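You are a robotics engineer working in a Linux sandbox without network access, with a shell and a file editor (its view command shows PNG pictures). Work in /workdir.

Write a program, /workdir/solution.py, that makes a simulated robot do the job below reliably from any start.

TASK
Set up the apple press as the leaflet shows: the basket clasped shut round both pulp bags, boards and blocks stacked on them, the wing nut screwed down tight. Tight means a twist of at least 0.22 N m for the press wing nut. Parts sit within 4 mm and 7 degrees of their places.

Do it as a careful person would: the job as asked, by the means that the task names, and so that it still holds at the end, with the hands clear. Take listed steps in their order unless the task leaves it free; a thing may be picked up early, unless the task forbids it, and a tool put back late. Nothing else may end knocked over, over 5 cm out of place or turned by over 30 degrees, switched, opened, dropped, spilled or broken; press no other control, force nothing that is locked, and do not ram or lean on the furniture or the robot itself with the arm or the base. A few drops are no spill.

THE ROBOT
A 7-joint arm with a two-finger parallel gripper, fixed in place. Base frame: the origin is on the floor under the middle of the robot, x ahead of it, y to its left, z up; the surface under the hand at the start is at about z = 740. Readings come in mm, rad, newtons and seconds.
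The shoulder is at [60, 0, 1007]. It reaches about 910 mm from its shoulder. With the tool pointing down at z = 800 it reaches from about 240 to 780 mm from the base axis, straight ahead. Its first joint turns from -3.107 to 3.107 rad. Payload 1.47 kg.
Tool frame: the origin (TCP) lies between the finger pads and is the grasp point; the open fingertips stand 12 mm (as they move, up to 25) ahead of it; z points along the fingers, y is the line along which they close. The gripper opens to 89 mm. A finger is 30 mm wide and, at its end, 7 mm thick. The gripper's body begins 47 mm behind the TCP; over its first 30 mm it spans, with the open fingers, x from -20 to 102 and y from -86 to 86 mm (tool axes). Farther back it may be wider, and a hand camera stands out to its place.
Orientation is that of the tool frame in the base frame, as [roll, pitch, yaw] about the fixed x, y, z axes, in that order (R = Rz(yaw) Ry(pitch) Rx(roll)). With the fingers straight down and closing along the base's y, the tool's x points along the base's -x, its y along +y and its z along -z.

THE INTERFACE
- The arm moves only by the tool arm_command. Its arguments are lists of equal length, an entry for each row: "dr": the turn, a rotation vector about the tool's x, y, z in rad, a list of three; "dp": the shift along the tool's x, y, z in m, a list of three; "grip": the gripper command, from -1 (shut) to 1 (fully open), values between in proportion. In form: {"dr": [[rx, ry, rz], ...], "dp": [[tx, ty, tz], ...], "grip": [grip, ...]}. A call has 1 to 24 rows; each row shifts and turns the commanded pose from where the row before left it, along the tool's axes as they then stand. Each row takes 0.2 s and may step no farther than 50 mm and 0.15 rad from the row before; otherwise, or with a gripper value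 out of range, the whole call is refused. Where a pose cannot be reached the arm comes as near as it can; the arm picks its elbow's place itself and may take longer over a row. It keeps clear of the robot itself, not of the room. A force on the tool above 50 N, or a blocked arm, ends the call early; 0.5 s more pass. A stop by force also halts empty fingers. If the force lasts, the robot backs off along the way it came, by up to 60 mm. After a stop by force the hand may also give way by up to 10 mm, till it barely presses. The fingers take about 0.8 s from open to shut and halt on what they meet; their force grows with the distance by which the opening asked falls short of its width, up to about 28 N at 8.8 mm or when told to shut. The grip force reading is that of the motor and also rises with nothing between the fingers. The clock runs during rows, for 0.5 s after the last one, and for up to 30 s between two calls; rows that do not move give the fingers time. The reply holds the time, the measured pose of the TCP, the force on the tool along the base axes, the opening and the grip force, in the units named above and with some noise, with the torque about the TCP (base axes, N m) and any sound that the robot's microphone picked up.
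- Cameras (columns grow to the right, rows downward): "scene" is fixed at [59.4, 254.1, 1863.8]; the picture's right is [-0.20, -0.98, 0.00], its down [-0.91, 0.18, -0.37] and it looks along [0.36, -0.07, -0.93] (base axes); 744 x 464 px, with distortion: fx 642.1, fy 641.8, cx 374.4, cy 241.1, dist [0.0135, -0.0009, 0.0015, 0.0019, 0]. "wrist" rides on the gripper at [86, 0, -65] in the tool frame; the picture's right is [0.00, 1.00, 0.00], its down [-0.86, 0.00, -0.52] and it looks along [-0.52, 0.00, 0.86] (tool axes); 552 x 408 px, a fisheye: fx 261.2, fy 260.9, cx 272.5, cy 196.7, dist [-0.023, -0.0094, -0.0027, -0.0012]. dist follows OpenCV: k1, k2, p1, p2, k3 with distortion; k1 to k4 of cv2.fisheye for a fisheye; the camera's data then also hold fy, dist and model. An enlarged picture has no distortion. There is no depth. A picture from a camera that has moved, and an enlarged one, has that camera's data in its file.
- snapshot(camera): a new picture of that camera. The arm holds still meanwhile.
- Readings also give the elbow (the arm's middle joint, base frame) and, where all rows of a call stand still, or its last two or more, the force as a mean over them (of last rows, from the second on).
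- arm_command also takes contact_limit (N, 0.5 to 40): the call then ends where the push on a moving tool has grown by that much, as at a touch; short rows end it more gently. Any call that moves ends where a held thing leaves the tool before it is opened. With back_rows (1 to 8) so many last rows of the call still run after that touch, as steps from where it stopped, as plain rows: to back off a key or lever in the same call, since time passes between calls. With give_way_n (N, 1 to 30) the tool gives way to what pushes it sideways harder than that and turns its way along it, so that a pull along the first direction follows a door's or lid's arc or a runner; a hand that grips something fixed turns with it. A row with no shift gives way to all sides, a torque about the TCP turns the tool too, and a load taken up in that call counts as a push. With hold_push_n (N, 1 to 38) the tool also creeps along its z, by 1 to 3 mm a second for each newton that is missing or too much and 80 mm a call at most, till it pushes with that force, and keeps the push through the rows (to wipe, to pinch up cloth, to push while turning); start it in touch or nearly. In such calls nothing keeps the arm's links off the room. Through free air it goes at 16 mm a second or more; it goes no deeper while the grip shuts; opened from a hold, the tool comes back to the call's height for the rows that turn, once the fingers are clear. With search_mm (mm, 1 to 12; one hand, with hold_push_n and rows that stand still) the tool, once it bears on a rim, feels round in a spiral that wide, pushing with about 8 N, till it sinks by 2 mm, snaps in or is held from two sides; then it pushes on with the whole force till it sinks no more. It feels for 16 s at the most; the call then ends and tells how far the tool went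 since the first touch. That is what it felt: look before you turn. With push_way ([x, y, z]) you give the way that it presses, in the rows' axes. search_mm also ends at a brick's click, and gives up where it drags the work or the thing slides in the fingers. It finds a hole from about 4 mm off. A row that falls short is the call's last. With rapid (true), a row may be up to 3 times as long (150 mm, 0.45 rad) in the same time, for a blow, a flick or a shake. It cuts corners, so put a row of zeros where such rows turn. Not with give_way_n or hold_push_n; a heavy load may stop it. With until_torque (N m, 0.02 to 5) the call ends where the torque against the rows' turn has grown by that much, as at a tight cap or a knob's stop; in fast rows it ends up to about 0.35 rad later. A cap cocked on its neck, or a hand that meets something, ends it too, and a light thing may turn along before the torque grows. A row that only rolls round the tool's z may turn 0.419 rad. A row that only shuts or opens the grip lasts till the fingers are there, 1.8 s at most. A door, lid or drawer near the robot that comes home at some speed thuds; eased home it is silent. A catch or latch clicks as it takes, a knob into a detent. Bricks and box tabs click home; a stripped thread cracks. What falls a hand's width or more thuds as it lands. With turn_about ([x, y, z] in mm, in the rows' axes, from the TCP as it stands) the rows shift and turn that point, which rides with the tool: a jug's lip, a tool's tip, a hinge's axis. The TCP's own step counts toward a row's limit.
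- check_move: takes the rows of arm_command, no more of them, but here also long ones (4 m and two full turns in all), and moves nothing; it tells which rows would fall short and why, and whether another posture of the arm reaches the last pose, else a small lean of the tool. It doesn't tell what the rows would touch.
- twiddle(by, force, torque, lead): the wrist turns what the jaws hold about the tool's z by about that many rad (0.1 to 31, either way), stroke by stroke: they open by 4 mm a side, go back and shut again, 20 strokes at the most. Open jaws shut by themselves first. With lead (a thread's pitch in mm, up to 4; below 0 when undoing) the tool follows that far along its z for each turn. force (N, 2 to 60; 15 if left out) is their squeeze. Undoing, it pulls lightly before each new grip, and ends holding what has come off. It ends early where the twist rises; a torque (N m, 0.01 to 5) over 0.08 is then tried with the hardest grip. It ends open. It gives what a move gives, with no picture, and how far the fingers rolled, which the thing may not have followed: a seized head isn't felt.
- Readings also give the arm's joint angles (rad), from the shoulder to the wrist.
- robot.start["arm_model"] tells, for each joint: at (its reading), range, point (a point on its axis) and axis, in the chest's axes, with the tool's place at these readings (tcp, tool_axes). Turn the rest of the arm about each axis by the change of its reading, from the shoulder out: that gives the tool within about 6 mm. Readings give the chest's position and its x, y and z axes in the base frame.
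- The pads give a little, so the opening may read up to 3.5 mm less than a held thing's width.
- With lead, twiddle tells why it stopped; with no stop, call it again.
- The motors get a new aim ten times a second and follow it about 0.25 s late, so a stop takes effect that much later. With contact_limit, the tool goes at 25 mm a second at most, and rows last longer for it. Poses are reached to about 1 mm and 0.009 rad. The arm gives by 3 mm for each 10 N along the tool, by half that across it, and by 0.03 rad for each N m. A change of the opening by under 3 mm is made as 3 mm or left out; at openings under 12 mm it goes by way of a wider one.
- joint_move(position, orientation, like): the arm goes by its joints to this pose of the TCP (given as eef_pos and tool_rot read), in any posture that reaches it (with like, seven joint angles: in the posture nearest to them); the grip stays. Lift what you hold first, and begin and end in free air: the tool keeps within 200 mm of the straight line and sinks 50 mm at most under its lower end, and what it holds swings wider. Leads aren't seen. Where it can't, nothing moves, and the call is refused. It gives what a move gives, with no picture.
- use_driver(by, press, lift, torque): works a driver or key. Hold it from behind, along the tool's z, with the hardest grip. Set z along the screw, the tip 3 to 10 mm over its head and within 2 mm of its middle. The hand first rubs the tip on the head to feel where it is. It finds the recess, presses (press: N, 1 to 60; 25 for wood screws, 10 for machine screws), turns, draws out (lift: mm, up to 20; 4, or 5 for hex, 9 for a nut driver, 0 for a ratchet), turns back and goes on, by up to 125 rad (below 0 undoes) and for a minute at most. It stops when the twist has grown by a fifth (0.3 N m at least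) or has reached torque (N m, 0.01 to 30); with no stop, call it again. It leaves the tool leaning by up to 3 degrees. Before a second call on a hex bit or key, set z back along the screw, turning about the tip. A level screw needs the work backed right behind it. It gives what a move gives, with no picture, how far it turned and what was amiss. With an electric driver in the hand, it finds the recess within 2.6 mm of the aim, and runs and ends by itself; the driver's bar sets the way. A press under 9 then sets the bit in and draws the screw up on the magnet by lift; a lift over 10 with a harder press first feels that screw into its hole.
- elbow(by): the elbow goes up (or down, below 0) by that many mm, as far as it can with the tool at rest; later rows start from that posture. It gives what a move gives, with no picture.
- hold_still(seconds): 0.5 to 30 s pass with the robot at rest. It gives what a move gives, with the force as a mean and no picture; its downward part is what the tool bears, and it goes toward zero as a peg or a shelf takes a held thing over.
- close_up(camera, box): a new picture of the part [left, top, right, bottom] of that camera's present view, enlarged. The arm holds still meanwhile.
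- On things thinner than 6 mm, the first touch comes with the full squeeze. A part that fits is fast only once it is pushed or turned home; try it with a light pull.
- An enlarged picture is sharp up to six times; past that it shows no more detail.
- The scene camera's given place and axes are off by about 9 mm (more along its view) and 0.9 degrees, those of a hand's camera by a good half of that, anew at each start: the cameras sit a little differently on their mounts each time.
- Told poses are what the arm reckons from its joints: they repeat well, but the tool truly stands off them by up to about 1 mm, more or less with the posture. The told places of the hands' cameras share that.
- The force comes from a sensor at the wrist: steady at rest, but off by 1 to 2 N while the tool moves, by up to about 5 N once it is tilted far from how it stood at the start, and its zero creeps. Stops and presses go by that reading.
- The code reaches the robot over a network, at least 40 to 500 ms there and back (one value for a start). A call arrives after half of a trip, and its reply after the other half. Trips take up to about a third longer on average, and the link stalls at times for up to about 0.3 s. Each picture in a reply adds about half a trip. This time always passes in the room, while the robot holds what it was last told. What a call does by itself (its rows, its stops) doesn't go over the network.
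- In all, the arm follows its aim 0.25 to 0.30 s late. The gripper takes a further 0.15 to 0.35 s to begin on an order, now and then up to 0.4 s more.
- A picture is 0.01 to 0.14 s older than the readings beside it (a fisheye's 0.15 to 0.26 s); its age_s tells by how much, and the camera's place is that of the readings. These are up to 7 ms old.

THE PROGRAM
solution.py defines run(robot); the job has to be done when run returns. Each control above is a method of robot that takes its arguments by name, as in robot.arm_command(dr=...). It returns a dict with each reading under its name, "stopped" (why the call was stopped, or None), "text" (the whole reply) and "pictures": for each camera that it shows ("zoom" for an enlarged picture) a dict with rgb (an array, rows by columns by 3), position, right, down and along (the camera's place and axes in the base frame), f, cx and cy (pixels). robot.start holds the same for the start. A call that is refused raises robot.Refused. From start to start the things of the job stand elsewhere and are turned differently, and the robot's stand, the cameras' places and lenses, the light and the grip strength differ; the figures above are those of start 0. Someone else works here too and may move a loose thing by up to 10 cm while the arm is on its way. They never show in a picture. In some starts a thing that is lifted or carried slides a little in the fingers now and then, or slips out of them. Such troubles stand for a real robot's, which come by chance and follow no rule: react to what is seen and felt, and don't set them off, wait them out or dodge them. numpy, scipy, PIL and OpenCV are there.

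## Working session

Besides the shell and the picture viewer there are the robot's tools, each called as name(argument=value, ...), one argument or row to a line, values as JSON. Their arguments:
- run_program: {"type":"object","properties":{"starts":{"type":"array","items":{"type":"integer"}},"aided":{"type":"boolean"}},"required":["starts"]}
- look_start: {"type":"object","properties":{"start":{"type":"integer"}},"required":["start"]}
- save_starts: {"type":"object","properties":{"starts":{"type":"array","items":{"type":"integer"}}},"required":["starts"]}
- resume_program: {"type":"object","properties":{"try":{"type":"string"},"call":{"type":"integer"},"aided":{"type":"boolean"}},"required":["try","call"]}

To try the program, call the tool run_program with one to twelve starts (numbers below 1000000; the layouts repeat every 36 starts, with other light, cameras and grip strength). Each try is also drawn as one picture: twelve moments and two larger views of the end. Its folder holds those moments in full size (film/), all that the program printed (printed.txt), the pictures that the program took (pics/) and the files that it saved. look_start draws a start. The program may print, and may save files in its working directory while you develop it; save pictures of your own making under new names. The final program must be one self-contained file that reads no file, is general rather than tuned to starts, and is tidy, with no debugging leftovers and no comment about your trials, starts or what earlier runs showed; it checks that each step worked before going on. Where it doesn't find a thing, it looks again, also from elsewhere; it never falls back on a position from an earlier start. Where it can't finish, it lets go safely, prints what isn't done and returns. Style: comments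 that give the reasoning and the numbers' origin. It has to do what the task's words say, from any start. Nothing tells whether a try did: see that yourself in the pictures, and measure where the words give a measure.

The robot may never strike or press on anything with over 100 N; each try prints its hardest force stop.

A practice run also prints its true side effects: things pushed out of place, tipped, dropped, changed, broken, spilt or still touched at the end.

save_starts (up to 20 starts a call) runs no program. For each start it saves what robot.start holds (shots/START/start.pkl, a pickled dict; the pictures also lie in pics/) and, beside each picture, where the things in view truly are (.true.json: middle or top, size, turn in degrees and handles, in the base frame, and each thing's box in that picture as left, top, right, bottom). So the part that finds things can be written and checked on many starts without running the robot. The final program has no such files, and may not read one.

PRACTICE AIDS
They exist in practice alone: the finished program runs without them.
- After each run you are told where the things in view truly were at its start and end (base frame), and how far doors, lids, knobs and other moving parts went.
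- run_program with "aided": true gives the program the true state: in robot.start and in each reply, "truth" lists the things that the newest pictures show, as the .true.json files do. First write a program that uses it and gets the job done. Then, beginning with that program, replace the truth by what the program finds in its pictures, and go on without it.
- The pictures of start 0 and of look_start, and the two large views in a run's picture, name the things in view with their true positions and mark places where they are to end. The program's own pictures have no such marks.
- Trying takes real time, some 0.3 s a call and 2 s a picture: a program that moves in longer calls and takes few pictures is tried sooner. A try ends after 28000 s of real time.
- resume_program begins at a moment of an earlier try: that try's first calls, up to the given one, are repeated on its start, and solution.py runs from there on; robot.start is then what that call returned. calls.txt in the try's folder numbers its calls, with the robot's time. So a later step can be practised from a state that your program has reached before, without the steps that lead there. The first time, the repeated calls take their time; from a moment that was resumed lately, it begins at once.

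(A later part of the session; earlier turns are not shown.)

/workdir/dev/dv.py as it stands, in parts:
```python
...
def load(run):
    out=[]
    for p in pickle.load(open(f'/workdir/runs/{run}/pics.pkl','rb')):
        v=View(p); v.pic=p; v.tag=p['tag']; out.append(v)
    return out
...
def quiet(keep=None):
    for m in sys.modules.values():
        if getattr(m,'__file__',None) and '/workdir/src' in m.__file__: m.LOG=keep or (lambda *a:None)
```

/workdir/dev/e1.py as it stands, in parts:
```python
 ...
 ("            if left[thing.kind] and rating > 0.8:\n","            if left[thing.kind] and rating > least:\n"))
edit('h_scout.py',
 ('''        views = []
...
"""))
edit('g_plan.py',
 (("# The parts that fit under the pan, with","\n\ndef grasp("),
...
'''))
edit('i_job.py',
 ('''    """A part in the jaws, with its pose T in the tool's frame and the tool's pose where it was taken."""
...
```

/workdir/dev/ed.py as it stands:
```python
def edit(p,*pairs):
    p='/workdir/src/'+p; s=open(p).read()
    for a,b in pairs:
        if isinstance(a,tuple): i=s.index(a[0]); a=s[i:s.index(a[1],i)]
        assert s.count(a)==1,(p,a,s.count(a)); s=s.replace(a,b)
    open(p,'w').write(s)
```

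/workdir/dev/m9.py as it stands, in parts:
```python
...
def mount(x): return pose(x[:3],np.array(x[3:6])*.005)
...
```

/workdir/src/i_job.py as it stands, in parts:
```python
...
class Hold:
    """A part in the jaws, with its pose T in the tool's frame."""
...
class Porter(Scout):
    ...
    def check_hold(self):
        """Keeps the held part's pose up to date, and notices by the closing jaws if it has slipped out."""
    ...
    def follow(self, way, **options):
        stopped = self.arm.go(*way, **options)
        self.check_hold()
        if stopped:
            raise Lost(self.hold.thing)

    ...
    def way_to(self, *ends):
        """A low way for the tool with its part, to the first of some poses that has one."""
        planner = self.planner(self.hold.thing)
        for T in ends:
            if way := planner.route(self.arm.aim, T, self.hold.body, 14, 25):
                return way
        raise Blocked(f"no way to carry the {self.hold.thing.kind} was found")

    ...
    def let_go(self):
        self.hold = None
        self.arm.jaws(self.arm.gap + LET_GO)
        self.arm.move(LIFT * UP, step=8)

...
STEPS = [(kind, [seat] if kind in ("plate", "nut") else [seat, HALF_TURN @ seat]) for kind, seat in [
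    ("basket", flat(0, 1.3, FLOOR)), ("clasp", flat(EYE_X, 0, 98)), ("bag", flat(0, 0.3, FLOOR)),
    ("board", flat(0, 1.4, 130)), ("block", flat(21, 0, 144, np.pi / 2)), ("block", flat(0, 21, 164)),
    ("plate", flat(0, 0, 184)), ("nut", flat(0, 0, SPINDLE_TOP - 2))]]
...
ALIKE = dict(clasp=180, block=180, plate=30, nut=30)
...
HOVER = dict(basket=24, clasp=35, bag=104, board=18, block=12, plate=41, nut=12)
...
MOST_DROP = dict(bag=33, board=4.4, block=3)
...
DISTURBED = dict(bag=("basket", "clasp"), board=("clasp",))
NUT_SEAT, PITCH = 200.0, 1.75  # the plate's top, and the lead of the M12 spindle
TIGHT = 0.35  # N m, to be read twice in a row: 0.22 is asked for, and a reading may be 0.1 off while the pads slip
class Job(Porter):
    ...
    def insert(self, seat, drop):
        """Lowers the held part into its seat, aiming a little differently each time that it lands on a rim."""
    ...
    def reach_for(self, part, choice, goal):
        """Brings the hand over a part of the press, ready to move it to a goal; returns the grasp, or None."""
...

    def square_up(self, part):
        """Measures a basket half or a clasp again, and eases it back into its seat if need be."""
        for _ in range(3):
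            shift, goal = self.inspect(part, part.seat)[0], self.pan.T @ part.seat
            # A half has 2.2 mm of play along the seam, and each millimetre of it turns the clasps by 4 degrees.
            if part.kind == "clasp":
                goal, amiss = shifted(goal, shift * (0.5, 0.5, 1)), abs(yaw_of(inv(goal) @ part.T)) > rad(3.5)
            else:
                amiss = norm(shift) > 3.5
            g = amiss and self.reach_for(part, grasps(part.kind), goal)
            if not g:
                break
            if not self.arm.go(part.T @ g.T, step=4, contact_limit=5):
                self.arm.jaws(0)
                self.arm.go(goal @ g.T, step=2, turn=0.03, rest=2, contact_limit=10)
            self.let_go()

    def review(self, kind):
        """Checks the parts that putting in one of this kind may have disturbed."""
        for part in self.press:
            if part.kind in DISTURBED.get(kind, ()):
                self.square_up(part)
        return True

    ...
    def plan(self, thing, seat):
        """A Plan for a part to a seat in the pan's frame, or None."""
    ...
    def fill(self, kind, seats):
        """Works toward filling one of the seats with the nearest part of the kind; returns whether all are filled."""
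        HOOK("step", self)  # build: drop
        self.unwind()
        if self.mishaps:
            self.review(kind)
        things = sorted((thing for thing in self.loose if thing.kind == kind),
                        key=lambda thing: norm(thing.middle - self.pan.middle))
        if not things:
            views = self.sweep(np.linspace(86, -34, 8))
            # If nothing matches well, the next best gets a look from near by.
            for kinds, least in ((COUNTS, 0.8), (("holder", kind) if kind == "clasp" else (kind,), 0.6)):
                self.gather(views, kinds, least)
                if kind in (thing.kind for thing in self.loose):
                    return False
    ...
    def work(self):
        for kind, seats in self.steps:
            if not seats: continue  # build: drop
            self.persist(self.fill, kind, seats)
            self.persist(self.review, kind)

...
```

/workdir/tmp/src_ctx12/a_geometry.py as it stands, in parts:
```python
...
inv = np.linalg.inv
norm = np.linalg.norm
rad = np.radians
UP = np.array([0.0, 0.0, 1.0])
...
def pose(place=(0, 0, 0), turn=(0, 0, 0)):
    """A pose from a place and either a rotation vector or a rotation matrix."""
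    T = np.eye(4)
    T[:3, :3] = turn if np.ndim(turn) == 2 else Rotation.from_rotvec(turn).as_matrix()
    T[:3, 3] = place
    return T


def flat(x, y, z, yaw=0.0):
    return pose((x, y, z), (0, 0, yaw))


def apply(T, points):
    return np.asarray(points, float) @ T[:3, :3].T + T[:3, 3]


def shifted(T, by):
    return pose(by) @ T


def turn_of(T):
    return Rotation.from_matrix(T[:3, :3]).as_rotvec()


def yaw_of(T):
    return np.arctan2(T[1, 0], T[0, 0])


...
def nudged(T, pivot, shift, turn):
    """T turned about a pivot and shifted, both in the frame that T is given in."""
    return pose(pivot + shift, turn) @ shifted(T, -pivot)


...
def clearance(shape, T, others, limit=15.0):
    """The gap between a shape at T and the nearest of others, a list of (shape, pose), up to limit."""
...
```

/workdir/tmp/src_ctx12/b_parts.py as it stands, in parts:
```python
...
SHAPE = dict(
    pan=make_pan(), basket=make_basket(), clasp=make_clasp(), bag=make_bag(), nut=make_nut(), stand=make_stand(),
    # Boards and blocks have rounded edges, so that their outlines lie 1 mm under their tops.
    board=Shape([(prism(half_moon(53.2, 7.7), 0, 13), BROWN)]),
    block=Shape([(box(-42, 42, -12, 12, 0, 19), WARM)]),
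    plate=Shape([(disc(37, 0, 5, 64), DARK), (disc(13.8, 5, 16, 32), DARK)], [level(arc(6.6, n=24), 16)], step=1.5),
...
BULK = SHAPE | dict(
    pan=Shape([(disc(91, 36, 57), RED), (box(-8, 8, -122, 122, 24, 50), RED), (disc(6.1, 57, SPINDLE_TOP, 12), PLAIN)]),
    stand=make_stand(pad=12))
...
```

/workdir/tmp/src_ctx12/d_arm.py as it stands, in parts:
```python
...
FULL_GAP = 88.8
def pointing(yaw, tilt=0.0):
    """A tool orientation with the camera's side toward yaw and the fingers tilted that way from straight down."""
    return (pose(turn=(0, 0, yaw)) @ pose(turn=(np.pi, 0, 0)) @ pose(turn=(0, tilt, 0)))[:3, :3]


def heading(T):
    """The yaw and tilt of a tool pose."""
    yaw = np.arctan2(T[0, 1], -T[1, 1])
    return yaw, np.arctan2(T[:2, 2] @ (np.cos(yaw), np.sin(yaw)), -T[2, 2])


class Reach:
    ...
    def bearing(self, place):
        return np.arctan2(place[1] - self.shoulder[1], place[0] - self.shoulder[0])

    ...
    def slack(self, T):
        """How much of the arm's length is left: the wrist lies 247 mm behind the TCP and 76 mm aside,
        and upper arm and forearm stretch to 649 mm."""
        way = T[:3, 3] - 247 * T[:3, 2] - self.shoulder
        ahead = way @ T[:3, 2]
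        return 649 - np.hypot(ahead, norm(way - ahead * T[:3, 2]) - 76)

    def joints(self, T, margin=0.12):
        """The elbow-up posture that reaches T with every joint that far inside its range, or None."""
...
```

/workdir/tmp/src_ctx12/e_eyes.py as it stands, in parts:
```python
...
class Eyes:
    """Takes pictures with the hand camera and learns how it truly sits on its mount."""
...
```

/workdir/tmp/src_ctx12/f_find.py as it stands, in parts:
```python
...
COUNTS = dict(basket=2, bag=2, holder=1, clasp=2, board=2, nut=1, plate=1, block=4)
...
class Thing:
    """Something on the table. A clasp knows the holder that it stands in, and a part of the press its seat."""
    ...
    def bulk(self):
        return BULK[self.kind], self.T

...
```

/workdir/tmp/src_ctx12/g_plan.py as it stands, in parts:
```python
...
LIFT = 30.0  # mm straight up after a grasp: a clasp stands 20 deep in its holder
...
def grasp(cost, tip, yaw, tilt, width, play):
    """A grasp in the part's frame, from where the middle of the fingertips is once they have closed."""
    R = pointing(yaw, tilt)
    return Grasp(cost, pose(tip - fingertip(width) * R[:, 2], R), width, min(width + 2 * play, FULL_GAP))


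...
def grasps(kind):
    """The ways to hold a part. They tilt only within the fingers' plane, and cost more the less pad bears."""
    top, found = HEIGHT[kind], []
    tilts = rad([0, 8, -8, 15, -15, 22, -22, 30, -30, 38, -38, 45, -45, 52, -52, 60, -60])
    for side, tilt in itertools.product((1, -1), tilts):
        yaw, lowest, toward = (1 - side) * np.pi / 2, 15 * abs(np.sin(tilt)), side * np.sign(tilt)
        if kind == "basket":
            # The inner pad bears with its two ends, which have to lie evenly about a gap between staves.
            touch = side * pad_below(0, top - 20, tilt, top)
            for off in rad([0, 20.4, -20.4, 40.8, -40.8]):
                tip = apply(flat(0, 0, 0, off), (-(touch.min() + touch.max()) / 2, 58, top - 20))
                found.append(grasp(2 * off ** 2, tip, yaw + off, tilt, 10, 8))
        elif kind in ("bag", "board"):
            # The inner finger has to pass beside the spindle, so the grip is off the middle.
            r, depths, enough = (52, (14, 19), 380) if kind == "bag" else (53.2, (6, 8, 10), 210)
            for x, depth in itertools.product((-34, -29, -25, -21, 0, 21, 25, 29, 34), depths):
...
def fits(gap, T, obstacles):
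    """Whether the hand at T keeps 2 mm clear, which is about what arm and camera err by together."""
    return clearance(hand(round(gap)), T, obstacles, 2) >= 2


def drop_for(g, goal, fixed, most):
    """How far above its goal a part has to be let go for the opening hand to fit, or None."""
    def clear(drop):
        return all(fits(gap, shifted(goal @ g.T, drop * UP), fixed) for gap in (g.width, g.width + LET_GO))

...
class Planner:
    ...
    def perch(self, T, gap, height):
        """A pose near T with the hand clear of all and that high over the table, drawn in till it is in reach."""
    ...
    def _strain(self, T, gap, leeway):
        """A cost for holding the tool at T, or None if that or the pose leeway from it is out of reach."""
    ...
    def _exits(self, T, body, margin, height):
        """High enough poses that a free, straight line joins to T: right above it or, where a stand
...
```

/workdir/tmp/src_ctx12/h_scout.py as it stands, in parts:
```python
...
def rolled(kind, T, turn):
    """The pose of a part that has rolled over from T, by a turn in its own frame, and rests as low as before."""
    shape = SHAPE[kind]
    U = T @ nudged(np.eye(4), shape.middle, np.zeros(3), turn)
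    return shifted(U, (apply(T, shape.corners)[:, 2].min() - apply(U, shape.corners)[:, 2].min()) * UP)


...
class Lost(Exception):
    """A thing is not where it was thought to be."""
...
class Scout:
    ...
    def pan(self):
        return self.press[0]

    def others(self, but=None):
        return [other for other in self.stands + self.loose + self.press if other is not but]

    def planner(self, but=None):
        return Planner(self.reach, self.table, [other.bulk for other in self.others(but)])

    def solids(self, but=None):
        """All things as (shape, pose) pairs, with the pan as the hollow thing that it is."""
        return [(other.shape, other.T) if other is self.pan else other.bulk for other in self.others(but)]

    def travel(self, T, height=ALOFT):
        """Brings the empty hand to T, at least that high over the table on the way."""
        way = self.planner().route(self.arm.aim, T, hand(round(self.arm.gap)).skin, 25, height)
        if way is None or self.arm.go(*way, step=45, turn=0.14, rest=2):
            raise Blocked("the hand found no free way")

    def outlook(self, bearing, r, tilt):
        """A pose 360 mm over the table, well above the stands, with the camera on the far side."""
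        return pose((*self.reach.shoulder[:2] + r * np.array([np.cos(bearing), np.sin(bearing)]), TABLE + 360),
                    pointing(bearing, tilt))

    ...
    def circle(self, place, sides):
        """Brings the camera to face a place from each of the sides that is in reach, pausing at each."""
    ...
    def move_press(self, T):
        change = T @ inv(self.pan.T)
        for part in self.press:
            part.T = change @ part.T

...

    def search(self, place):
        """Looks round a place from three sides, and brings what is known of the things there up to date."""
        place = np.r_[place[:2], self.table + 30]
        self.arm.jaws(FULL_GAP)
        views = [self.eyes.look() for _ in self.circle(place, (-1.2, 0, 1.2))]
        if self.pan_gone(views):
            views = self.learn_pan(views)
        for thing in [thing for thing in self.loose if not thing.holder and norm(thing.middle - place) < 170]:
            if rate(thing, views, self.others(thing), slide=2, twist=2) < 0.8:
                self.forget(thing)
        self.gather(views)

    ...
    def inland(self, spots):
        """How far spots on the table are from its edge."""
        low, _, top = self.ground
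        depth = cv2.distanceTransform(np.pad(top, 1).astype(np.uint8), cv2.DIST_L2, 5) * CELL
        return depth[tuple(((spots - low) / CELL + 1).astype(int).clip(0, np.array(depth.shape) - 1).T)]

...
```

```bash
cd /workdir && cat tmp/mklay.txt; sed -n 1,92p src/b_parts.py; sed -n 101,127p src/b_parts.py; python - <<'E'
import re,glob,numpy as np
# pan moves in logged runs
for f in sorted(glob.glob('/workdir/runs/0[1-5]*/log.txt')):
    P=[[float(x) for x in re.findall(r'-?\d+\.?\d*',l.split('[')[1].split(']')[0])] for l in open(f) if l.startswith('  press') and float(l.split()[-2])>.3]
    if P:
        P=np.array(P); d=P[-1]-P[0]
        if np.hypot(*d[:2])>8: print(f.split('/')[-2],P[0][:2],P[-1][:2],d[:2].round(),np.hypot(P[0,0]-60,P[0,1]).round(),np.hypot(P[-1,0]-60,P[-1,1]).round())
print(len(glob.glob('/workdir/runs/0[2-5]*/log.txt')))
E
```

```text
0 15 [508.7 161.7 739.5]
1 15 [397.1 539.6 739.6]
2 15 [560.1  -0.5 739.6]
3 15 [550.4  54.2 739.3]
4 15 [546.2   7.5 739.8]
5 15 [416.3 422.2 739.4]
6 15 [484.4 444.4 740. ]
7 15 [560.4 -50.2 739.9]
8 15 [559.5  98.9 738.9]
9 15 [541.  126.3 739.5]
10 15 [550.3  77.1 739.2]
11 15 [379.9 475.9 739.5]
12 15 [559.9  50.1 739.6]
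13 15 [543.6  50.9 739.6]
14 15 [554.5   3.  739.7]
15 15 [389.2 458.7 739.4]
16 15 [558.2  38.5 739.4]
17 15 [553.4 -20.5 739.4]
18 15 [530.9 131.3 739.7]
19 15 [544.4  98.  739.8]
20 15 [397.8 450.4 739.3]
21 15 [466.4 395.  739.3]
22 15 [431.6 432.  740.4]
23 15 [548.6 -16.8 739. ]
24 15 [547.7 127.1 740. ]
25 15 [561.3  -5.9 740. ]
26 15 [376.6 475.  740. ]
from a_geometry import *  # build: drop


# ---------------------------------------------------------------- the press and the hand (mm, measured)
# Each part's frame lies in its underside. Basket halves, bags and boards have it on the axis of their
# arc, which bulges toward +y. The pan has it on the table under the spindle, x along the black keys.

FLOOR, SPINDLE_TOP, EYE_X = 42.0, 215.0, 72.0
HEIGHT = dict(basket=94.0, clasp=50.0, bag=88.0, board=14.0, block=20.0, plate=16.0, nut=24.0)


def sector(inner, outer, first, last, low, high):
    return prism(np.r_[arc(outer, first, last, 2), arc(inner, first, last, 1)], low, high)


def half_moon(r, chord):
    first = np.degrees(np.arcsin(chord / r))
    return arc(r, first, 180 - first, 24)


def ball(r, at):
    rings = [level(arc(r * np.cos(a), n=16)[1:], r * np.sin(a)) for a in rad(np.linspace(-80, 80, 9))]
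    return np.concatenate(rings)[:, [2, 0, 1]] + at


def make_pan():
    spindle = np.r_[disc(6.1, FLOOR, 212.7, 24), level(arc(4.5, n=24)[1:], SPINDLE_TOP)]
    keys = [(key, DARK) for key in mirrored(box(50, 74.1, -1.8, 1.8, FLOOR, 42.6), 0)]
    bowl = np.r_[level(arc(88.6, n=96)[1:], 37.8), level(arc(91.1, n=96)[1:], 56.4)]
    ribs = [level(np.r_[arc(71.5, a - 18, a + 18, 8), arc(67, a + 18, a - 18, 8), arc(71.5, a - 18, n=0)], 46.6)
            for a in range(30, 360, 60)]
    return Shape([(spindle, PLAIN), *keys], [level(arc(88, n=96), 56.4), *ribs], [(bowl, RED)])


def make_basket():
    staves = [sector(55, 62, middle - 8.85, middle + 8.85, 0, 94) for middle in 90 + 20.4 * np.arange(-3.5, 4)]
    ends = mirrored(box(49.3, 62.8, 2, 6.6, 0, 94), 0)
    eyes = mirrored(disc(6.25, 68.5, 82, 20, (EYE_X, 6.4)), 0)
    mouths = mirrored(level(arc(4.4, n=20, at=(EYE_X, 6.4)), 82), 0)
    shape = Shape([(wood, WARM) for wood in staves + ends] + [(eye, RED) for eye in eyes], mouths, step=2.0)
    # The staves' outer edges run too close to the hoops to be told from them.
    x, y = shape.points[:, :2].T
    shape.drawn &= (np.hypot(x, y) < 61.2) | (y < 5) | (np.abs(x) > 64)
    return shape


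def make_clasp():
    """Two prongs under a head that is 5 mm thick, though its rounded edges show as if it were 3."""
    prongs = mirrored(np.r_[disc(2.2, 1.6, 25, 12, (0, 7)), disc(1, -0.4, 0, 12, (0, 7))], 1)
    return Shape([(steel, PLAIN) for steel in [box(-1.5, 1.5, -10, 10, 25, 49.5), *prongs]], step=1.0)


def make_bag():
    """A half cylinder rounded by 6 mm at its corners and 4 mm at its ends, so that only its outline shows."""
    rings = []
    for bend in rad([0, 30, 60, 90]):
        inset, short = 4 * (1 - np.cos(bend)), 4 * (1 - np.sin(bend))
        outline = np.r_[arc(51.8 - inset, 20, 160, 18), arc(6 - inset, 185, 270, 3, (-43, 15.5)),
                        arc(6 - inset, -90, -5, 3, (43, 15.5))]
        rings.append(prism(outline, 2 + short, 88.5 - short))
    return Shape([(np.concatenate(rings), WARM)])


def make_nut():
    arms = mirrored(disc(4.5, 15, 44, 16)[:, [2, 0, 1]] + (0, 0, 14), 0)
    knobs = mirrored(ball(7.6, (48.2, 0, 14.5)), 0)
    return Shape([(iron, RED) for iron in [disc(15.8, 0, 24, 40), *arms, *knobs]],
                 [level(arc(6.2, n=32), 24)], step=1.5)


def upright(yz, x0, x1):
    return prism(np.array(yz, float), x0, x1)[:, [2, 0, 1]]


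def make_stand(pad=0.0):
    """A leaflet's stand: a board that leans back by 30 degrees over a foot plate, on two gussets."""
    board = upright([(-pad / 2, 2), (151 - pad, 264 + pad / 2), (154 + pad, 262.5 + pad / 2), (3.5 + pad, 2)],
                    -210 - pad, 210 + pad)
    gussets = mirrored(upright([(3.5, 2), (183, 2), (123 + pad, 210)], 126 - pad / 2, 128 + pad / 2), 0)
    return Shape([(card, PLAIN) for card in [board, box(-210, 210, 0, 193, 0, 2), *gussets]], step=6)


SHAPE = dict(
    pan=make_pan(), basket=make_basket(), clasp=make_clasp(), bag=make_bag(), nut=make_nut(), stand=make_stand(),
    # Boards and blocks have rounded edges, so that their outlines lie 1 mm under their tops.
    board=Shape([(prism(half_moon(53.2, 7.7), 0, 13), BROWN)]),
    block=Shape([(box(-42, 42, -12, 12, 0, 19), WARM)]),
    plate=Shape([(disc(37, 0, 5, 64), DARK), (disc(13.8, 5, 16, 32), DARK)], [level(arc(6.6, n=24), 16)], step=1.5),
    holder=Shape([(box(-50, 50, -22, 22, 0, 24), WARM)]),
)
# What things block. For the pan it is the bowl, the spout, which may be on either side, and the spindle;
# flat parts fit under it, between its legs. The stands are measured from afar, and their tops only to 10 mm.


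def blade(half, r, end, near, far):
    """A layer of a finger with rounded corners, in a frame at the fingertip on the pad's face."""
    outline = np.r_[arc(r, 0, 90, 3, (half - r, end - r)), arc(r, 90, 180, 3, (r - half, end - r)),
                    [[-half, -38.2], [half, -38.2]]]
    return prism(outline, near, far)[:, [0, 2, 1]]


FINGER = [blade(15, 4.3, -1.15, 0, 2), blade(15.1, 3.6, 0.2, 2, 6.9), box(-6.9, 6.9, 6.9, 13.9, -45, -11)]


def jaws(gap):
    """Corners of the fingers' layers, and of rough blocks for their links and the palm, in the tool frame."""
    tip = np.array([0, gap / 2, fingertip(gap)])
    links = np.r_[box(-13, 13, 4, 15, -48, -30) + tip, box(-13, 13, 8, 26, -50, -45),
                  box(-7, 7, 30, 48.5, -76, -68) + tip]
    return ([side for layer in FINGER for side in mirrored(layer + tip, 1)],
            [*mirrored(links, 1), box(-22, 25, -50, 50, -125, -47)])


@functools.cache
def hand(gap):
    """The whole hand with camera and wrist, at an opening in whole mm."""
    fingers, palm = jaws(gap)
    behind = [box(20, 105, -16, 16, -95, -47), box(-56, -30, -25, 25, -118, -78), disc(50, -290, -125, 12)]
    return Shape([(layer, DARK) for layer in fingers], fillers=palm + behind, step=3.0)
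025_start8 [561.2 100.5] [564.6  92.5] [ 3. -8.] 511.0 513.0
88
```

```bash
cd /workdir && python - <<'E'
import re,glob,numpy as np
num=lambda s:[float(x) for x in re.findall(r'-?\d+\.?\d*',s)]
n=0
for f in sorted(glob.glob('/workdir/runs/0[1-5]*/log.txt')):
    L=open(f).read().split('\n')
    A=[num(re.findall(r'\[([^\]]*)\]',l)[2]) for l in L if l.startswith('pan ') and len(re.findall(r'\[([^\]]*)\]',l))>2]
    P=[(num(l.split('[')[1].split(']')[0]),i) for i,l in enumerate(L) if l.startswith('  press') and float(l.split()[-2])>.3]
    if A and P:
        n+=1; a=np.array(A[0]); p=np.array(P[-1][0]); d=p-a
        if np.hypot(*d[:2])>12:
            i=next(i for q,i in P if np.hypot(*(np.array(q)-p)[:2])<5)
            print(f.split('/')[-2],a[:2],p[:2],d[:2].round(),np.hypot(*d[:2]).round(),np.hypot(a[0]-60,a[1]).round(),np.hypot(p[0]-60,p[1]).round(),sum(l.startswith('== ') for l in L[:i]))
print(n)
E
cat tmp/mklay.txt | tail -7
```

```text
030_start18 [531.1 131. ] [502.9 206.1] [-28.  75.] 80.0 489.0 489.0 1
037_start21 [467.2 395.8] [468.5 333.7] [  1. -62.] 62.0 568.0 527.0 2
037_start23 [549.3 -15.4] [459.9 -14.8] [-89.   1.] 89.0 490.0 400.0 1
045_start38 [ 5.601e+02 -5.000e-01] [505.3  13.5] [-55.  14.] 57.0 500.0 446.0 2
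045_start48 [559.9  49.8] [579.1 112.8] [19. 63.] 66.0 502.0 531.0 1
049_start108 [508.7 161.7] [563.1 130. ] [ 54. -32.] 63.0 477.0 520.0 2
72
20 15 [397.8 450.4 739.3]
21 15 [466.4 395.  739.3]
22 15 [431.6 432.  740.4]
23 15 [548.6 -16.8 739. ]
24 15 [547.7 127.1 740. ]
25 15 [561.3  -5.9 740. ]
26 15 [376.6 475.  740. ]
```

```bash
cd /workdir && cat > dev/dry.py <<'E'
"""dry.py MODE SEED LAYOUT.. : runs the job's planning with a teleporting arm and perfect sight.
MODE: n none, p pan moved, f pan moved outward, t things moved, s slips"""
from dv import *
import i_job,types,os
from i_job import *
quiet()
EV=[]
class FakeArm:
    def __init__(s,reach): s.reach=reach; s.gap=FULL_GAP; s.grip=1; s.stopped=None; s.joints=np.zeros(7); s.width=0; s.force=s.torque=np.zeros(3)
    def go(s,*goals,**k):
        s.stopped=None
        for T in goals:
            if s.reach.slack(T)<1 or s.reach.slack(T)>8 and s.reach.joints(T,0) is None:
                s.stopped='out of reach'; EV.append('OOR'); return s.stopped
            s.T=s.aim=T
    def move(s,by,**k): return s.go(shifted(s.aim,by))
    def jaws(s,gap): s.gap=gap or s.width; s.grip=2*gap/FULL_GAP-1; return s.gap
class FakeEyes:
    facing=Eyes.facing
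    def look(s): return None
    def zoom(s,p): return None
class Dry(Job):
    def __init__(s,lay,mode,seed):
        d=pickle.load(open(f'/workdir/tmp/lay/{lay}.pkl','rb')); s.rng=r=np.random.default_rng(seed*100+lay); s.mode=mode
        s.reach=d['reach']; s.arm=FakeArm(s.reach); s.eyes=FakeEyes(); s.eyes.mount=d['mount']; s.table=d['table']; s.ground,s.field=d['ground'],d['field']
        s.stands=[Thing('stand',T) for T in d['stands']]; s.loose=[Thing(k,T) for k,T in d['loose']]; s.press=[Thing('pan',d['pan'])]
        for t in s.loose:
            if t.kind=='clasp': t.holder=next(h for h in s.loose if h.kind=='holder')
        s.rests={k:[np.eye(4)] for k in COUNTS}; s.hold=s.source=None; s.mishaps=0; s.steps,s.faults=[(k,list(x)) for k,x in STEPS],[]; s.world=list(s.loose)
        s.arm.go(s.outlook(1.5,350,.55))
        if 'p' in mode or 'f' in mode: s.push(s.pan,'f' in mode); EV.append(f'pan{s.pan.T[:2,3].round()} r{norm((s.pan.T[:3,3]-s.reach.shoulder)[:2]):.0f}')
        if 't' in mode:
            for t in s.loose:
                if t.kind!='clasp' and r.random()<.4: s.push(t)
        s.home=s.pan.T
    def push(s,t,outward=False):
        r=s.rng
        for _ in range(300):
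            a=s.reach.bearing(t.middle)+r.uniform(-1.2,1.2) if outward else r.uniform(0,7); by=r.uniform(55,100)*np.array([np.cos(a),np.sin(a),0])
            T=nudged(t.T,t.middle,by,(0,0,r.uniform(-.2,.2)*(t.kind!='pan')))
            if s.inland((t.middle+by)[None,:2])[0]<60 or norm((t.middle+by-s.reach.shoulder)[:2])>800: continue
            if clearance(t.bulk[0],T,[(o.shape if o.kind=='stand' else o.bulk[0],o.T) for o in s.others(t) if o.holder is not t],10)>8:
                for o in s.loose:
                    if o.holder is t: o.T=T@inv(t.T)@o.T
                t.T=T; return
    def unwind(s): pass
    def pan_gone(s,v): return False
    def sight(s,*a): pass
    def shows_press(s,T): return False
    def measure(s,seat): pass
    def tighten(s): pass
    def look_at(s,*a): pass
    def find_press(s,*a): pass
    def measure_pan(s):
        for _ in s.circle(apply(s.pan.T,70*UP),(-2.3,-.8,.8,2.3)): pass
        return True
    def grip(s,thing,g,take):
        s.arm.go(shifted(take,LIFT*UP),take); s.arm.width=g.width; s.arm.jaws(0); s.hold,thing.holder=Hold(thing,g),None; s.hold.T=inv(take)@thing.T
        s.follow([shifted(s.arm.aim,LIFT*UP)])
    def carry(s,goals):
        t=s.hold.thing
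        if 's' in s.mode and s.rng.random()<.15:
            goals=list(goals); way=s.way_to(*(g@inv(s.hold.T) for g in goals)); k=s.rng.integers(len(way))
            m=apply(way[k]@s.hold.T,t.shape.middle); rest=np.eye(4)
            if t.kind=='clasp': rest=rolled('clasp',np.eye(4),(0,np.pi/2,0))
            if t.kind=='block' and s.rng.random()<.5: rest=rolled('block',np.eye(4),(np.pi/2,0,0))
            T=flat(*(m[:2]+s.rng.normal(size=2)*10),s.table,yaw_of(way[k]@s.hold.T)+s.rng.normal()*.5)@shifted(rest,-apply(rest,t.shape.middle)*(1,1,0))
            if norm(m[:2]-s.pan.T[:2,3])>120 and clearance(t.shape,T,[o.bulk for o in s.others(t)],3)>1:
                s.arm.go(*way[:k+1]); t.T=T; s.hold=None; EV.append('slip-'+t.kind); raise Lost(t)
        super().carry(goals)
    def lower(s,goal,drop):
        s.arm.go(shifted(goal@inv(s.hold.T),drop*UP)); s.check_hold(); return not s.arm.stopped
    def set_down(s,T):
        s.follow(s.way_to(shifted(T,LIFT*UP))); s.arm.go(T); s.check_hold(); s.let_go()
    def inspect(s,thing,seat):
        thing.T=s.pan.T@seat; near=norm(s.arm.T[:2,3]-s.pan.T[:2,3])<250
        R=pointing(heading(s.arm.aim)[0] if near else s.reach.bearing(s.pan.middle),0.26)
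        above=s.planner().perch(pose(apply(s.pan.T,370*UP)-R@s.eyes.mount[:3,3],R),s.arm.gap,235)
        try:
            if above is None: EV.append('noperch-'+thing.kind)
            else: s.travel(above,0)
        except Blocked: EV.append('noview-'+thing.kind)
        return np.zeros(3),0
    def search(s,place):
        s.arm.jaws(FULL_GAP)
        for _ in s.circle(np.r_[place[:2],s.table+30],(-1.2,0,1.2)): pass
        s.loose=[t for t in s.world if t not in s.press]
    def fetch(s,t):
        ok=super().fetch(t); EV.append(('fetch-' if ok else 'nofetch-')+t.kind); return ok
    def approach(s,t,g): s.last=t; super().approach(t,g)
    def drag(s,by): s.last.T=shifted(s.last.T,by); EV.append('drag-'+s.last.kind)
    def seat(s,t,plan):
        if plan.cost>4.5: EV.append(f'{t.kind}:{plan.cost:.1f}/{np.degrees(heading(plan.goal@plan.grasp.T)[1]):.0f}')
        super().seat(t,plan)
def log(*a):
    if a[0]=='LOST' and 'Blocked' in a[2]: EV.append(a[2][9:40])
    if a[0]=='  no route': EV.append('nr')
    if os.environ.get('V'): print(*a,flush=True)
if __name__=='__main__':
    quiet(log); i_job.HOOK=lambda *a:None
    for lay in map(int,sys.argv[3:]):
        EV.clear(); t=time.time(); job=Dry(lay,sys.argv[1],int(sys.argv[2])); end='ok'
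        try: job.work()
        except Unfinished as e: end=f'FAIL {e}'
        print(sys.argv[1],sys.argv[2],lay,end,f'{time.time()-t:.0f}s',*EV,flush=True)
E
cd dev; tail -7 ../tmp/mklay.txt; V=1 OMP_NUM_THREADS=1 timeout 500 python dry.py n 0 2 2>&1 | cut -c1-150 | tail -20
```

```text
20 15 [397.8 450.4 739.3]
21 15 [466.4 395.  739.3]
22 15 [431.6 432.  740.4]
23 15 [548.6 -16.8 739. ]
24 15 [547.7 127.1 740. ]
25 15 [561.3  -5.9 740. ]
26 15 [376.6 475.  740. ]
== basket cost 0.3 drop 0 [-88.4  22. ] [90.1 22. ] [-4.1 58.  97.1]
== basket cost 0.3 drop 0 [-57.  22.] [-89.9  22. ] [-4.1 58.  97.1]
== clasp cost 0.0 drop 0 [-110.6    8. ] [-89.9   8. ] [-3.5  0.  64.8]
== clasp cost 0.0 drop 0 [-110.6    8. ] [90.1  8. ] [-3.5  0.  64.8]
== bag cost 2.5 drop 24 [47.5  8. ] [-89.9   8. ] [28.3 29.4 97.4]
== bag cost 2.5 drop 24 [80.  8.] [-89.9   8. ] [-28.3  29.4  97.4]
== board cost 1.0 drop 3 [45.5 -8. ] [90.1 -8. ] [28.3 30.  29.3]
== board cost 1.0 drop 3 [39.4 -8. ] [90.1 -8. ] [-28.3  30.   29.3]
== block cost 1.7 drop 0 [ 9.3 15. ] [ 0.1 15. ] [36.5 -0.  32.2]
== block cost 1.3 drop 2 [0.2 0. ] [ 0.1 -0. ] [-26.   0.  33.]
== block cost 1.1 drop 0 [97.8 -0. ] [90.1  0. ] [-26.   0.  33.]
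== block cost 1.3 drop 2 [-69.4  -0. ] [90.1 -0. ] [-26.  -0.  33.]
== plate cost 0.0 drop 0 [2.1 0. ] [90.1  0. ] [ 0.   0.  31.4]
== nut cost 0.0 drop 0 [-97.7  -0. ] [126.   0.] [ 0.   0.  31.7]
n 0 2 ok 105s
```

```bash
cd /workdir/dev; pgrep -af "mklay|dry.py"; cat ../tmp/mklay.txt | tail -4; ls ../tmp/lay | tr '\n' ' '
```

```text
24 15 [547.7 127.1 740. ]
25 15 [561.3  -5.9 740. ]
26 15 [376.6 475.  740. ]
27 15 [442.7 475.4 740. ]
0.pkl 1.pkl 10.pkl 11.pkl 12.pkl 13.pkl 14.pkl 15.pkl 16.pkl 17.pkl 18.pkl 19.pkl 2.pkl 20.pkl 21.pkl 22.pkl 23.pkl 24.pkl 25.pkl 26.pkl 27.pkl 3.pkl 4.pkl 5.pkl 6.pkl 7.pkl 8.pkl 9.pkl 
```

```bash
cd /workdir/dev; cp -r ../src ../tmp/src_a; (OMP_NUM_THREADS=1 python dry.py f 1 1 5 6 11 15 20 21 22 26 27 0 2 8 9 > ../tmp/dry_f1.txt 2>&1 &); sleep 570; cat ../tmp/dry_f1.txt; tail -3 ../tmp/mklay.txt
```

```text
31 15 [550.4 -10.2 740. ]
32 15 [539.1  50.6 740. ]
33 15 [472.7 368.9 740. ]
```

```bash
cd /workdir/dev; cat ../tmp/dry_f1.txt; cat > t63.py <<'E'
"""cheapest workable grasp for each seat as a function of the pan's distance"""
from dry import *
def best(job,kind,seat):
    th=Thing(kind,job.pan.T@seat); pl=job.planner(); fixed=job.solids(); opts=[]
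    for yaw in range(0,360,ALIKE.get(kind,360)*(1 if kind not in('plate','nut') else 3)):
        goal=th.T@flat(0,0,0,rad(yaw))
        for g in grasps(kind):
            if kind=='nut' and g.T[2,2]>-.999: continue
            s=pl._strain(goal@g.T,g.width,HOVER[kind]*UP) if g.cost<5 else None
            if s is not None: opts.append((g.cost+s,g,goal))
    bad=[]
    for c,g,goal in sorted(opts,key=lambda e:e[0]):
        h=shifted(goal@g.T,HOVER[kind]*UP)
        if any(norm(turn_of(inv(h)@b))<.05 for b in bad): continue
        d=drop_for(g,goal,fixed,MOST_DROP.get(kind,0))
        if d is None or not fits(g.width,h,fixed): continue
        if next(pl._exits(h,Hold(th,g).body,14,25),None) is not None: return f'{c+.08*d:.1f}'+"'"*len(bad)
        bad.append(h)
        if len(bad)>2: return 'NR'
    return 'NO'
def row(job):
    out=[]; job.press=job.press[:1]
    for kind,seats in STEPS:
        for seat in seats:
            out.append(kind[:3]+':'+best(job,kind,seat)); job.press.append(Thing(kind,job.pan.T@seat))
    return out
if __name__=='__main__':
    job=Dry(2,'n',0); job.loose=[]; job.stands=[]; print(job.reach.shoulder)
    for yaw in (90,0):
        for r in (600,620,640,660):
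            job.pan.T=flat(job.reach.shoulder[0]+r,0,740,rad(yaw)); print(yaw,r,*row(job),flush=True)
E
OMP_NUM_THREADS=1 timeout 560 python t63.py; python - <<'E'
import pickle,sys; sys.path[:0]=['/workdir/src']
import i_job,numpy as np
for l in range(34):
    d=pickle.load(open(f'/workdir/tmp/lay/{l}.pkl','rb')); s=d['reach'].shoulder; P=d['pan']
    print(l,s.round(),round(np.hypot(*(P[:2,3]-s[:2]))),round(min(i_job.clearance(i_job.BULK['pan'],P,[(i_job.SHAPE['stand'],T)],300) for T in d['stands'])),end=' | ')
E
```

```text
[  59.8   -0.  1007. ]
90 600 bas:0.1 bas:0.1 cla:0.0 cla:0.0 bag:3.0 bag:3.0 boa:0.9 boa:0.9 blo:1.1 blo:1.3 blo:1.1 blo:1.3 pla:0.0 nut:0.0
90 620 bas:0.1 bas:0.4 cla:0.0 cla:0.0 bag:3.0 bag:3.0 boa:0.9 boa:0.9 blo:1.1 blo:1.3 blo:1.1 blo:1.3 pla:0.0 nut:0.0
90 640 bas:0.1 bas:0.4 cla:0.0 cla:0.0 bag:3.0 bag:NR boa:0.9 boa:1.2 blo:1.1 blo:1.3 blo:1.1 blo:1.4 pla:0.0 nut:0.0
90 660 bas:0.1 bas:0.7 cla:0.1 cla:0.1 bag:3.0 bag:NO boa:0.9 boa:NR blo:1.1 blo:1.3 blo:1.1 blo:NR pla:0.1 nut:1.1
0 600 bas:0.1 bas:0.1 cla:0.6 cla:0.0 bag:3.0 bag:3.0 boa:0.9 boa:0.9 blo:1.1 blo:1.3 blo:1.1 blo:1.3 pla:0.0 nut:0.0
0 620 bas:0.1 bas:0.1 cla:0.9 cla:0.0 bag:3.0 bag:3.0 boa:0.9 boa:0.9 blo:1.1 blo:1.3 blo:1.1 blo:1.3 pla:0.0 nut:0.0
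0 640 bas:0.1 bas:0.1 cla:1.2 cla:0.0 bag:3.0 bag:3.0 boa:0.9 boa:0.9 blo:1.1 blo:1.3 blo:1.1 blo:1.3 pla:0.0 nut:0.0
0 660 bas:0.1 bas:0.1 cla:NO cla:0.0 bag:3.0 bag:3.0 boa:0.9 boa:0.9 blo:2.3'' blo:1.3 blo:1.1 blo:1.3 pla:0.1 nut:1.1
0 [  60.   -0. 1007.] 477 54 | 1 [  60.   -0. 1007.] 636 34 | 2 [  60.   -0. 1007.] 500 34 | 3 [  60.    0. 1007.] 493 39 | 4 [  60.   -0. 1007.] 486 41 | 5 [  60.    0. 1007.] 552 46 | 6 [  60.   -0. 1007.] 614 25 | 7 [  60.    0. 1007.] 503 19 | 8 [  60.   -0. 1007.] 509 34 | 9 [  60.    0. 1007.] 497 51 | 10 [  60.    0. 1007.] 496 22 | 11 [  60.    0. 1007.] 573 16 | 12 [  60.   -0. 1007.] 502 25 | 13 [  60.   -0. 1007.] 486 44 | 14 [  60.   -0. 1007.] 494 22 | 15 [  60.    0. 1007.] 565 33 | 16 [  60.   -0. 1007.] 500 24 | 17 [  60.   -0. 1007.] 494 22 | 18 [  60.   -0. 1007.] 489 52 | 19 [  60.   -0. 1007.] 494 27 | 20 [  60.   -0. 1007.] 563 30 | 21 [  60.   -0. 1007.] 567 21 | 22 [  60.    0. 1007.] 570 34 | 23 [  60.    0. 1007.] 489 22 | 24 [  60.    0. 1007.] 504 22 | 25 [  60.   -0. 1007.] 501 34 | 26 [  60.    0. 1007.] 571 33 | 27 [  60.    0. 1007.] 610 24 | 28 [  60.   -0. 1007.] 408 92 | 29 [  60.   -0. 1007.] 565 42 | 30 [  60.   -0. 1007.] 499 34 | 31 [  60.   -0. 1007.] 490 32 | 32 [  60.   -0. 1007.] 482 49 | 33 [  60.    0. 1007.] 554 44 | 
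```

```bash
cd /workdir; pkill -f dry.py; cat > /tmp/e2.py <<'E'
import sys; sys.path.insert(0,'/workdir/dev')
from ed import edit
edit('b_parts.py',('HEIGHT = dict(basket=94.0,','HEIGHT = dict(pan=57.0, basket=94.0,'))
edit('g_plan.py',('''        if kind == "basket":
            # The inner pad''','''        if kind == "pan" and not tilt:
            # By its 3 mm rim, clear of the spout, which may be on either side.
            for off in rad(22.5 * np.r_[1:8, 9:16]):
                found.append(grasp(0, apply(flat(0, 0, 0, off), (0, 89.5, top - 10)), yaw + off, 0, 3, 6))
        elif kind == "basket":
            # The inner pad'''))
edit('h_scout.py',('''    def search(self, place):
        """Looks round a place from three sides, and brings what is known of the things there up to date."""
        place = np.r_[place[:2], self.table + 30]
        self.arm.jaws(FULL_GAP)
        views = [self.eyes.look() for _ in self.circle(place, (-1.2, 0, 1.2))]
        if self.pan_gone(views):''','''    def search(self, place, pan_moved=False):
        """Looks round a place from three sides, and brings what is known of the things there up to date."""
        place = np.r_[place[:2], self.table + 30]
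        self.arm.jaws(FULL_GAP)
        views = [self.eyes.look() for _ in self.circle(place, (-1.2, 0, 1.2))]
        if pan_moved or self.pan_gone(views):'''))
edit('i_job.py',
('''    def square_up(self, part):''','''    def ease(self, part, choice, goal, force):
        """Grips a part of the press and slides it to a goal with at most that force; returns whether it had a way."""
        g = self.reach_for(part, choice, goal)
        if g is None:
            return False
        if not self.arm.go(part.T @ g.T, step=4, contact_limit=5):
            self.arm.jaws(0)
            self.arm.go(goal @ g.T, step=2, turn=0.03, rest=2, contact_limit=force)
        self.let_go()
        return True

    def draw_in(self):
        """Draws the empty pan nearer by its rim, no more than is needed, if the arm cannot reach over its far side."""
        pan, place = self.pan, self.pan.T[:3, 3]
        beyond = norm((place - self.reach.shoulder)[:2]) - FARTHEST
        if beyond < 0 or len(self.press) > 1:
            return
        for aside in rad([0, 25, -25, 45, -45]):
            way = apply(flat(0, 0, 0, self.reach.bearing(place) + aside), (-1, 0, 0))
            goal = shifted(pan.T, (beyond + 8) / np.cos(aside) * way)
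            # Held at its front, the pan follows without turning.
            leading = [g for g in grasps("pan") if (apply(pan.T, g.T[:3, 3]) - place) @ way > 80]
            if clearance(pan.bulk[0], goal, self.planner(pan).obstacles, 5) > 3 and self.ease(pan, leading, goal, 30):
                self.move_press(goal)
                self.search(pan.middle, pan_moved=True)
                return

    def square_up(self, part):'''),
('''            g = amiss and self.reach_for(part, grasps(part.kind), goal)
            if not g:
                break
            if not self.arm.go(part.T @ g.T, step=4, contact_limit=5):
                self.arm.jaws(0)
                self.arm.go(goal @ g.T, step=2, turn=0.03, rest=2, contact_limit=10)
            self.let_go()
''','''            if not (amiss and self.ease(part, grasps(part.kind), goal, 10)):
                break
'''),
('''        self.unwind()
        if self.mishaps:
            self.review(kind)''','''        self.unwind()
        self.draw_in()
        if self.mishaps:
            self.review(kind)'''),
('''NUT_SEAT, PITCH =''','''# How far the pan may stand from the first joint's axis: at 637 mm the arm is too short to lift a bag over it.
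FARTHEST = 628.0
NUT_SEAT, PITCH ='''))
E
python /tmp/e2.py; cd dev; sed -i 's/    def search(s,place):/    def search(s,place,pan_moved=False):\n        if pan_moved: EV.append(f"pulled r{norm((s.pan.T[:3,3]-s.reach.shoulder)[:2]):.0f}")/' dry.py; (OMP_NUM_THREADS=1 python dry.py f 1 1 6 27 5 11 15 20 21 22 26 29 33 > ../tmp/dry_f1.txt 2>&1 &);  cp wrapper.py ../solution.py; cat resume.txt; sleep 200; cat ../tmp/dry_f1.txt
```

```text
f 1 1 ok 167s pan[363. 602.] r674 pulled r620 fetch-bag
```

run_program(
  starts=[1,109],
  aided=true,
)

```text
start 1: the program ran to its end; ended at 1469 s after 587 calls; force stops 0; side effects: none; picture: runs/055_start1/film.png
truly, at the start (base frame, mm): press pan middle [389.0, 531.0, 847.0], turned -45.0 degrees; basket half middle [189.0, 625.0, 787.0], turned -29.0 degrees; steel clasp middle [615.0, 281.0, 769.0], turned -27.0 degrees; apple pulp bag middle [173.0, 824.0, 784.0], turned 51.0 degrees; half-moon board middle [257.0, 368.0, 747.0], turned -38.0 degrees; basket half middle [248.0, 716.0, 787.0], turned -40.0 degrees; steel clasp middle [660.0, 258.0, 769.0], turned -27.0 degrees; apple pulp bag middle [31.0, 661.0, 784.0], turned 58.0 degrees; half-moon board middle [85.0, 540.0, 747.0], turned 154.0 degrees; press block middle [591.0, 168.0, 750.0], turned -126.0 degrees; press block middle [546.0, 327.0, 750.0], turned -117.0 degrees; press block middle [339.0, 391.0, 750.0], turned -45.0 degrees; press block middle [731.0, 154.0, 750.0], turned 122.0 degrees; thrust plate middle [538.0, 441.0, 748.0], turned 121.0 degrees; press wing nut middle [412.0, 245.0, 752.0], turned 99.0 degrees
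truly, at the end (base frame, mm): press pan middle [385.0, 523.0, 847.0], turned -45.0 degrees; basket half middle [414.0, 553.0, 829.0], turned -45.0 degrees; steel clasp middle [341.0, 581.0, 863.0], turned 137.0 degrees; apple pulp bag middle [413.0, 553.0, 826.0], turned -48.0 degrees; half-moon board middle [414.0, 553.0, 877.0], turned -45.0 degrees; basket half middle [369.0, 507.0, 829.0], turned 135.0 degrees; steel clasp middle [443.0, 479.0, 863.0], turned 135.0 degrees; apple pulp bag middle [370.0, 510.0, 826.0], turned 135.0 degrees; half-moon board middle [368.0, 508.0, 877.0], turned 135.0 degrees; press block middle [406.0, 544.0, 914.0], turned -46.0 degrees; press block middle [376.0, 545.0, 894.0], turned -136.0 degrees; press block middle [407.0, 515.0, 894.0], turned -135.0 degrees; press block middle [376.0, 514.0, 914.0], turned -46.0 degrees; thrust plate middle [392.0, 529.0, 932.0], turned 73.0 degrees; press wing nut middle [391.0, 529.0, 952.0], turned -29.0 degrees
FINAL half(-1,2,0,0d) clasp(0,-1,0,2d) bag(-1,2,0,-3d) board(-1,2,0,0d) half(0,1,0,0d) clasp(0,1,0,0d) bag(1,-1,0,0d) board(1,1,0,0d) block(0,0,0,-1d) block(1,0,0,-1d) block(0,1,0,0d) block(0,1,0,-1d) plate(1,0,0,0d) nut(0,-1,0,0d)

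start 109: the program ran to its end; ended at 1755 s after 709 calls; force stops 0; side effects: none; picture: runs/055_start109/film.png
truly, at the start (base frame, mm): press pan middle [389.0, 531.0, 847.0], turned -45.0 degrees; basket half middle [189.0, 625.0, 787.0], turned -29.0 degrees; steel clasp middle [615.0, 281.0, 769.0], turned -27.0 degrees; apple pulp bag middle [173.0, 824.0, 784.0], turned 51.0 degrees; half-moon board middle [257.0, 368.0, 747.0], turned -38.0 degrees; basket half middle [248.0, 716.0, 787.0], turned -40.0 degrees; steel clasp middle [660.0, 258.0, 769.0], turned -27.0 degrees; apple pulp bag middle [31.0, 661.0, 784.0], turned 58.0 degrees; half-moon board middle [85.0, 540.0, 747.0], turned 154.0 degrees; press block middle [591.0, 168.0, 750.0], turned -126.0 degrees; press block middle [546.0, 327.0, 750.0], turned -117.0 degrees; press block middle [339.0, 391.0, 750.0], turned -45.0 degrees; press block middle [731.0, 154.0, 750.0], turned 122.0 degrees; thrust plate middle [538.0, 441.0, 748.0], turned 121.0 degrees; press wing nut middle [412.0, 245.0, 752.0], turned 99.0 degrees
truly, at the end (base frame, mm): press pan middle [385.0, 523.0, 847.0], turned -46.0 degrees; basket half middle [369.0, 506.0, 829.0], turned 134.0 degrees; steel clasp middle [442.0, 478.0, 863.0], turned -45.0 degrees; apple pulp bag middle [373.0, 508.0, 826.0], turned 133.0 degrees; half-moon board middle [369.0, 509.0, 877.0], turned 134.0 degrees; basket half middle [415.0, 551.0, 829.0], turned -46.0 degrees; steel clasp middle [343.0, 581.0, 863.0], turned 134.0 degrees; apple pulp bag middle [416.0, 550.0, 826.0], turned -47.0 degrees; half-moon board middle [416.0, 551.0, 877.0], turned -47.0 degrees; press block middle [408.0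, 543.0, 914.0], turned -50.0 degrees; press block middle [378.0, 546.0, 894.0], turned -138.0 degrees; press block middle [406.0, 517.0, 894.0], turned 44.0 degrees; press block middle [377.0, 516.0, 914.0], turned -49.0 degrees; thrust plate middle [392.0, 530.0, 932.0], turned 71.0 degrees; press wing nut middle [391.0, 529.0, 952.0], turned 128.0 degrees
FINAL half(-1,1,0,0d) clasp(0,1,0,1d) bag(-2,-2,0,-1d) board(1,0,0,0d) half(1,1,0,0d) clasp(-1,-1,0,0d) bag(2,2,0,-1d) board(1,2,0,-1d) block(2,0,0,-4d) block(0,-2,0,-2d) block(-2,2,0,0d) block(1,-1,0,-3d) plate(0,1,0,0d) nut(0,-1,0,0d)
Not done: a bag sits 4.1 mm and 2 degrees off its place
```

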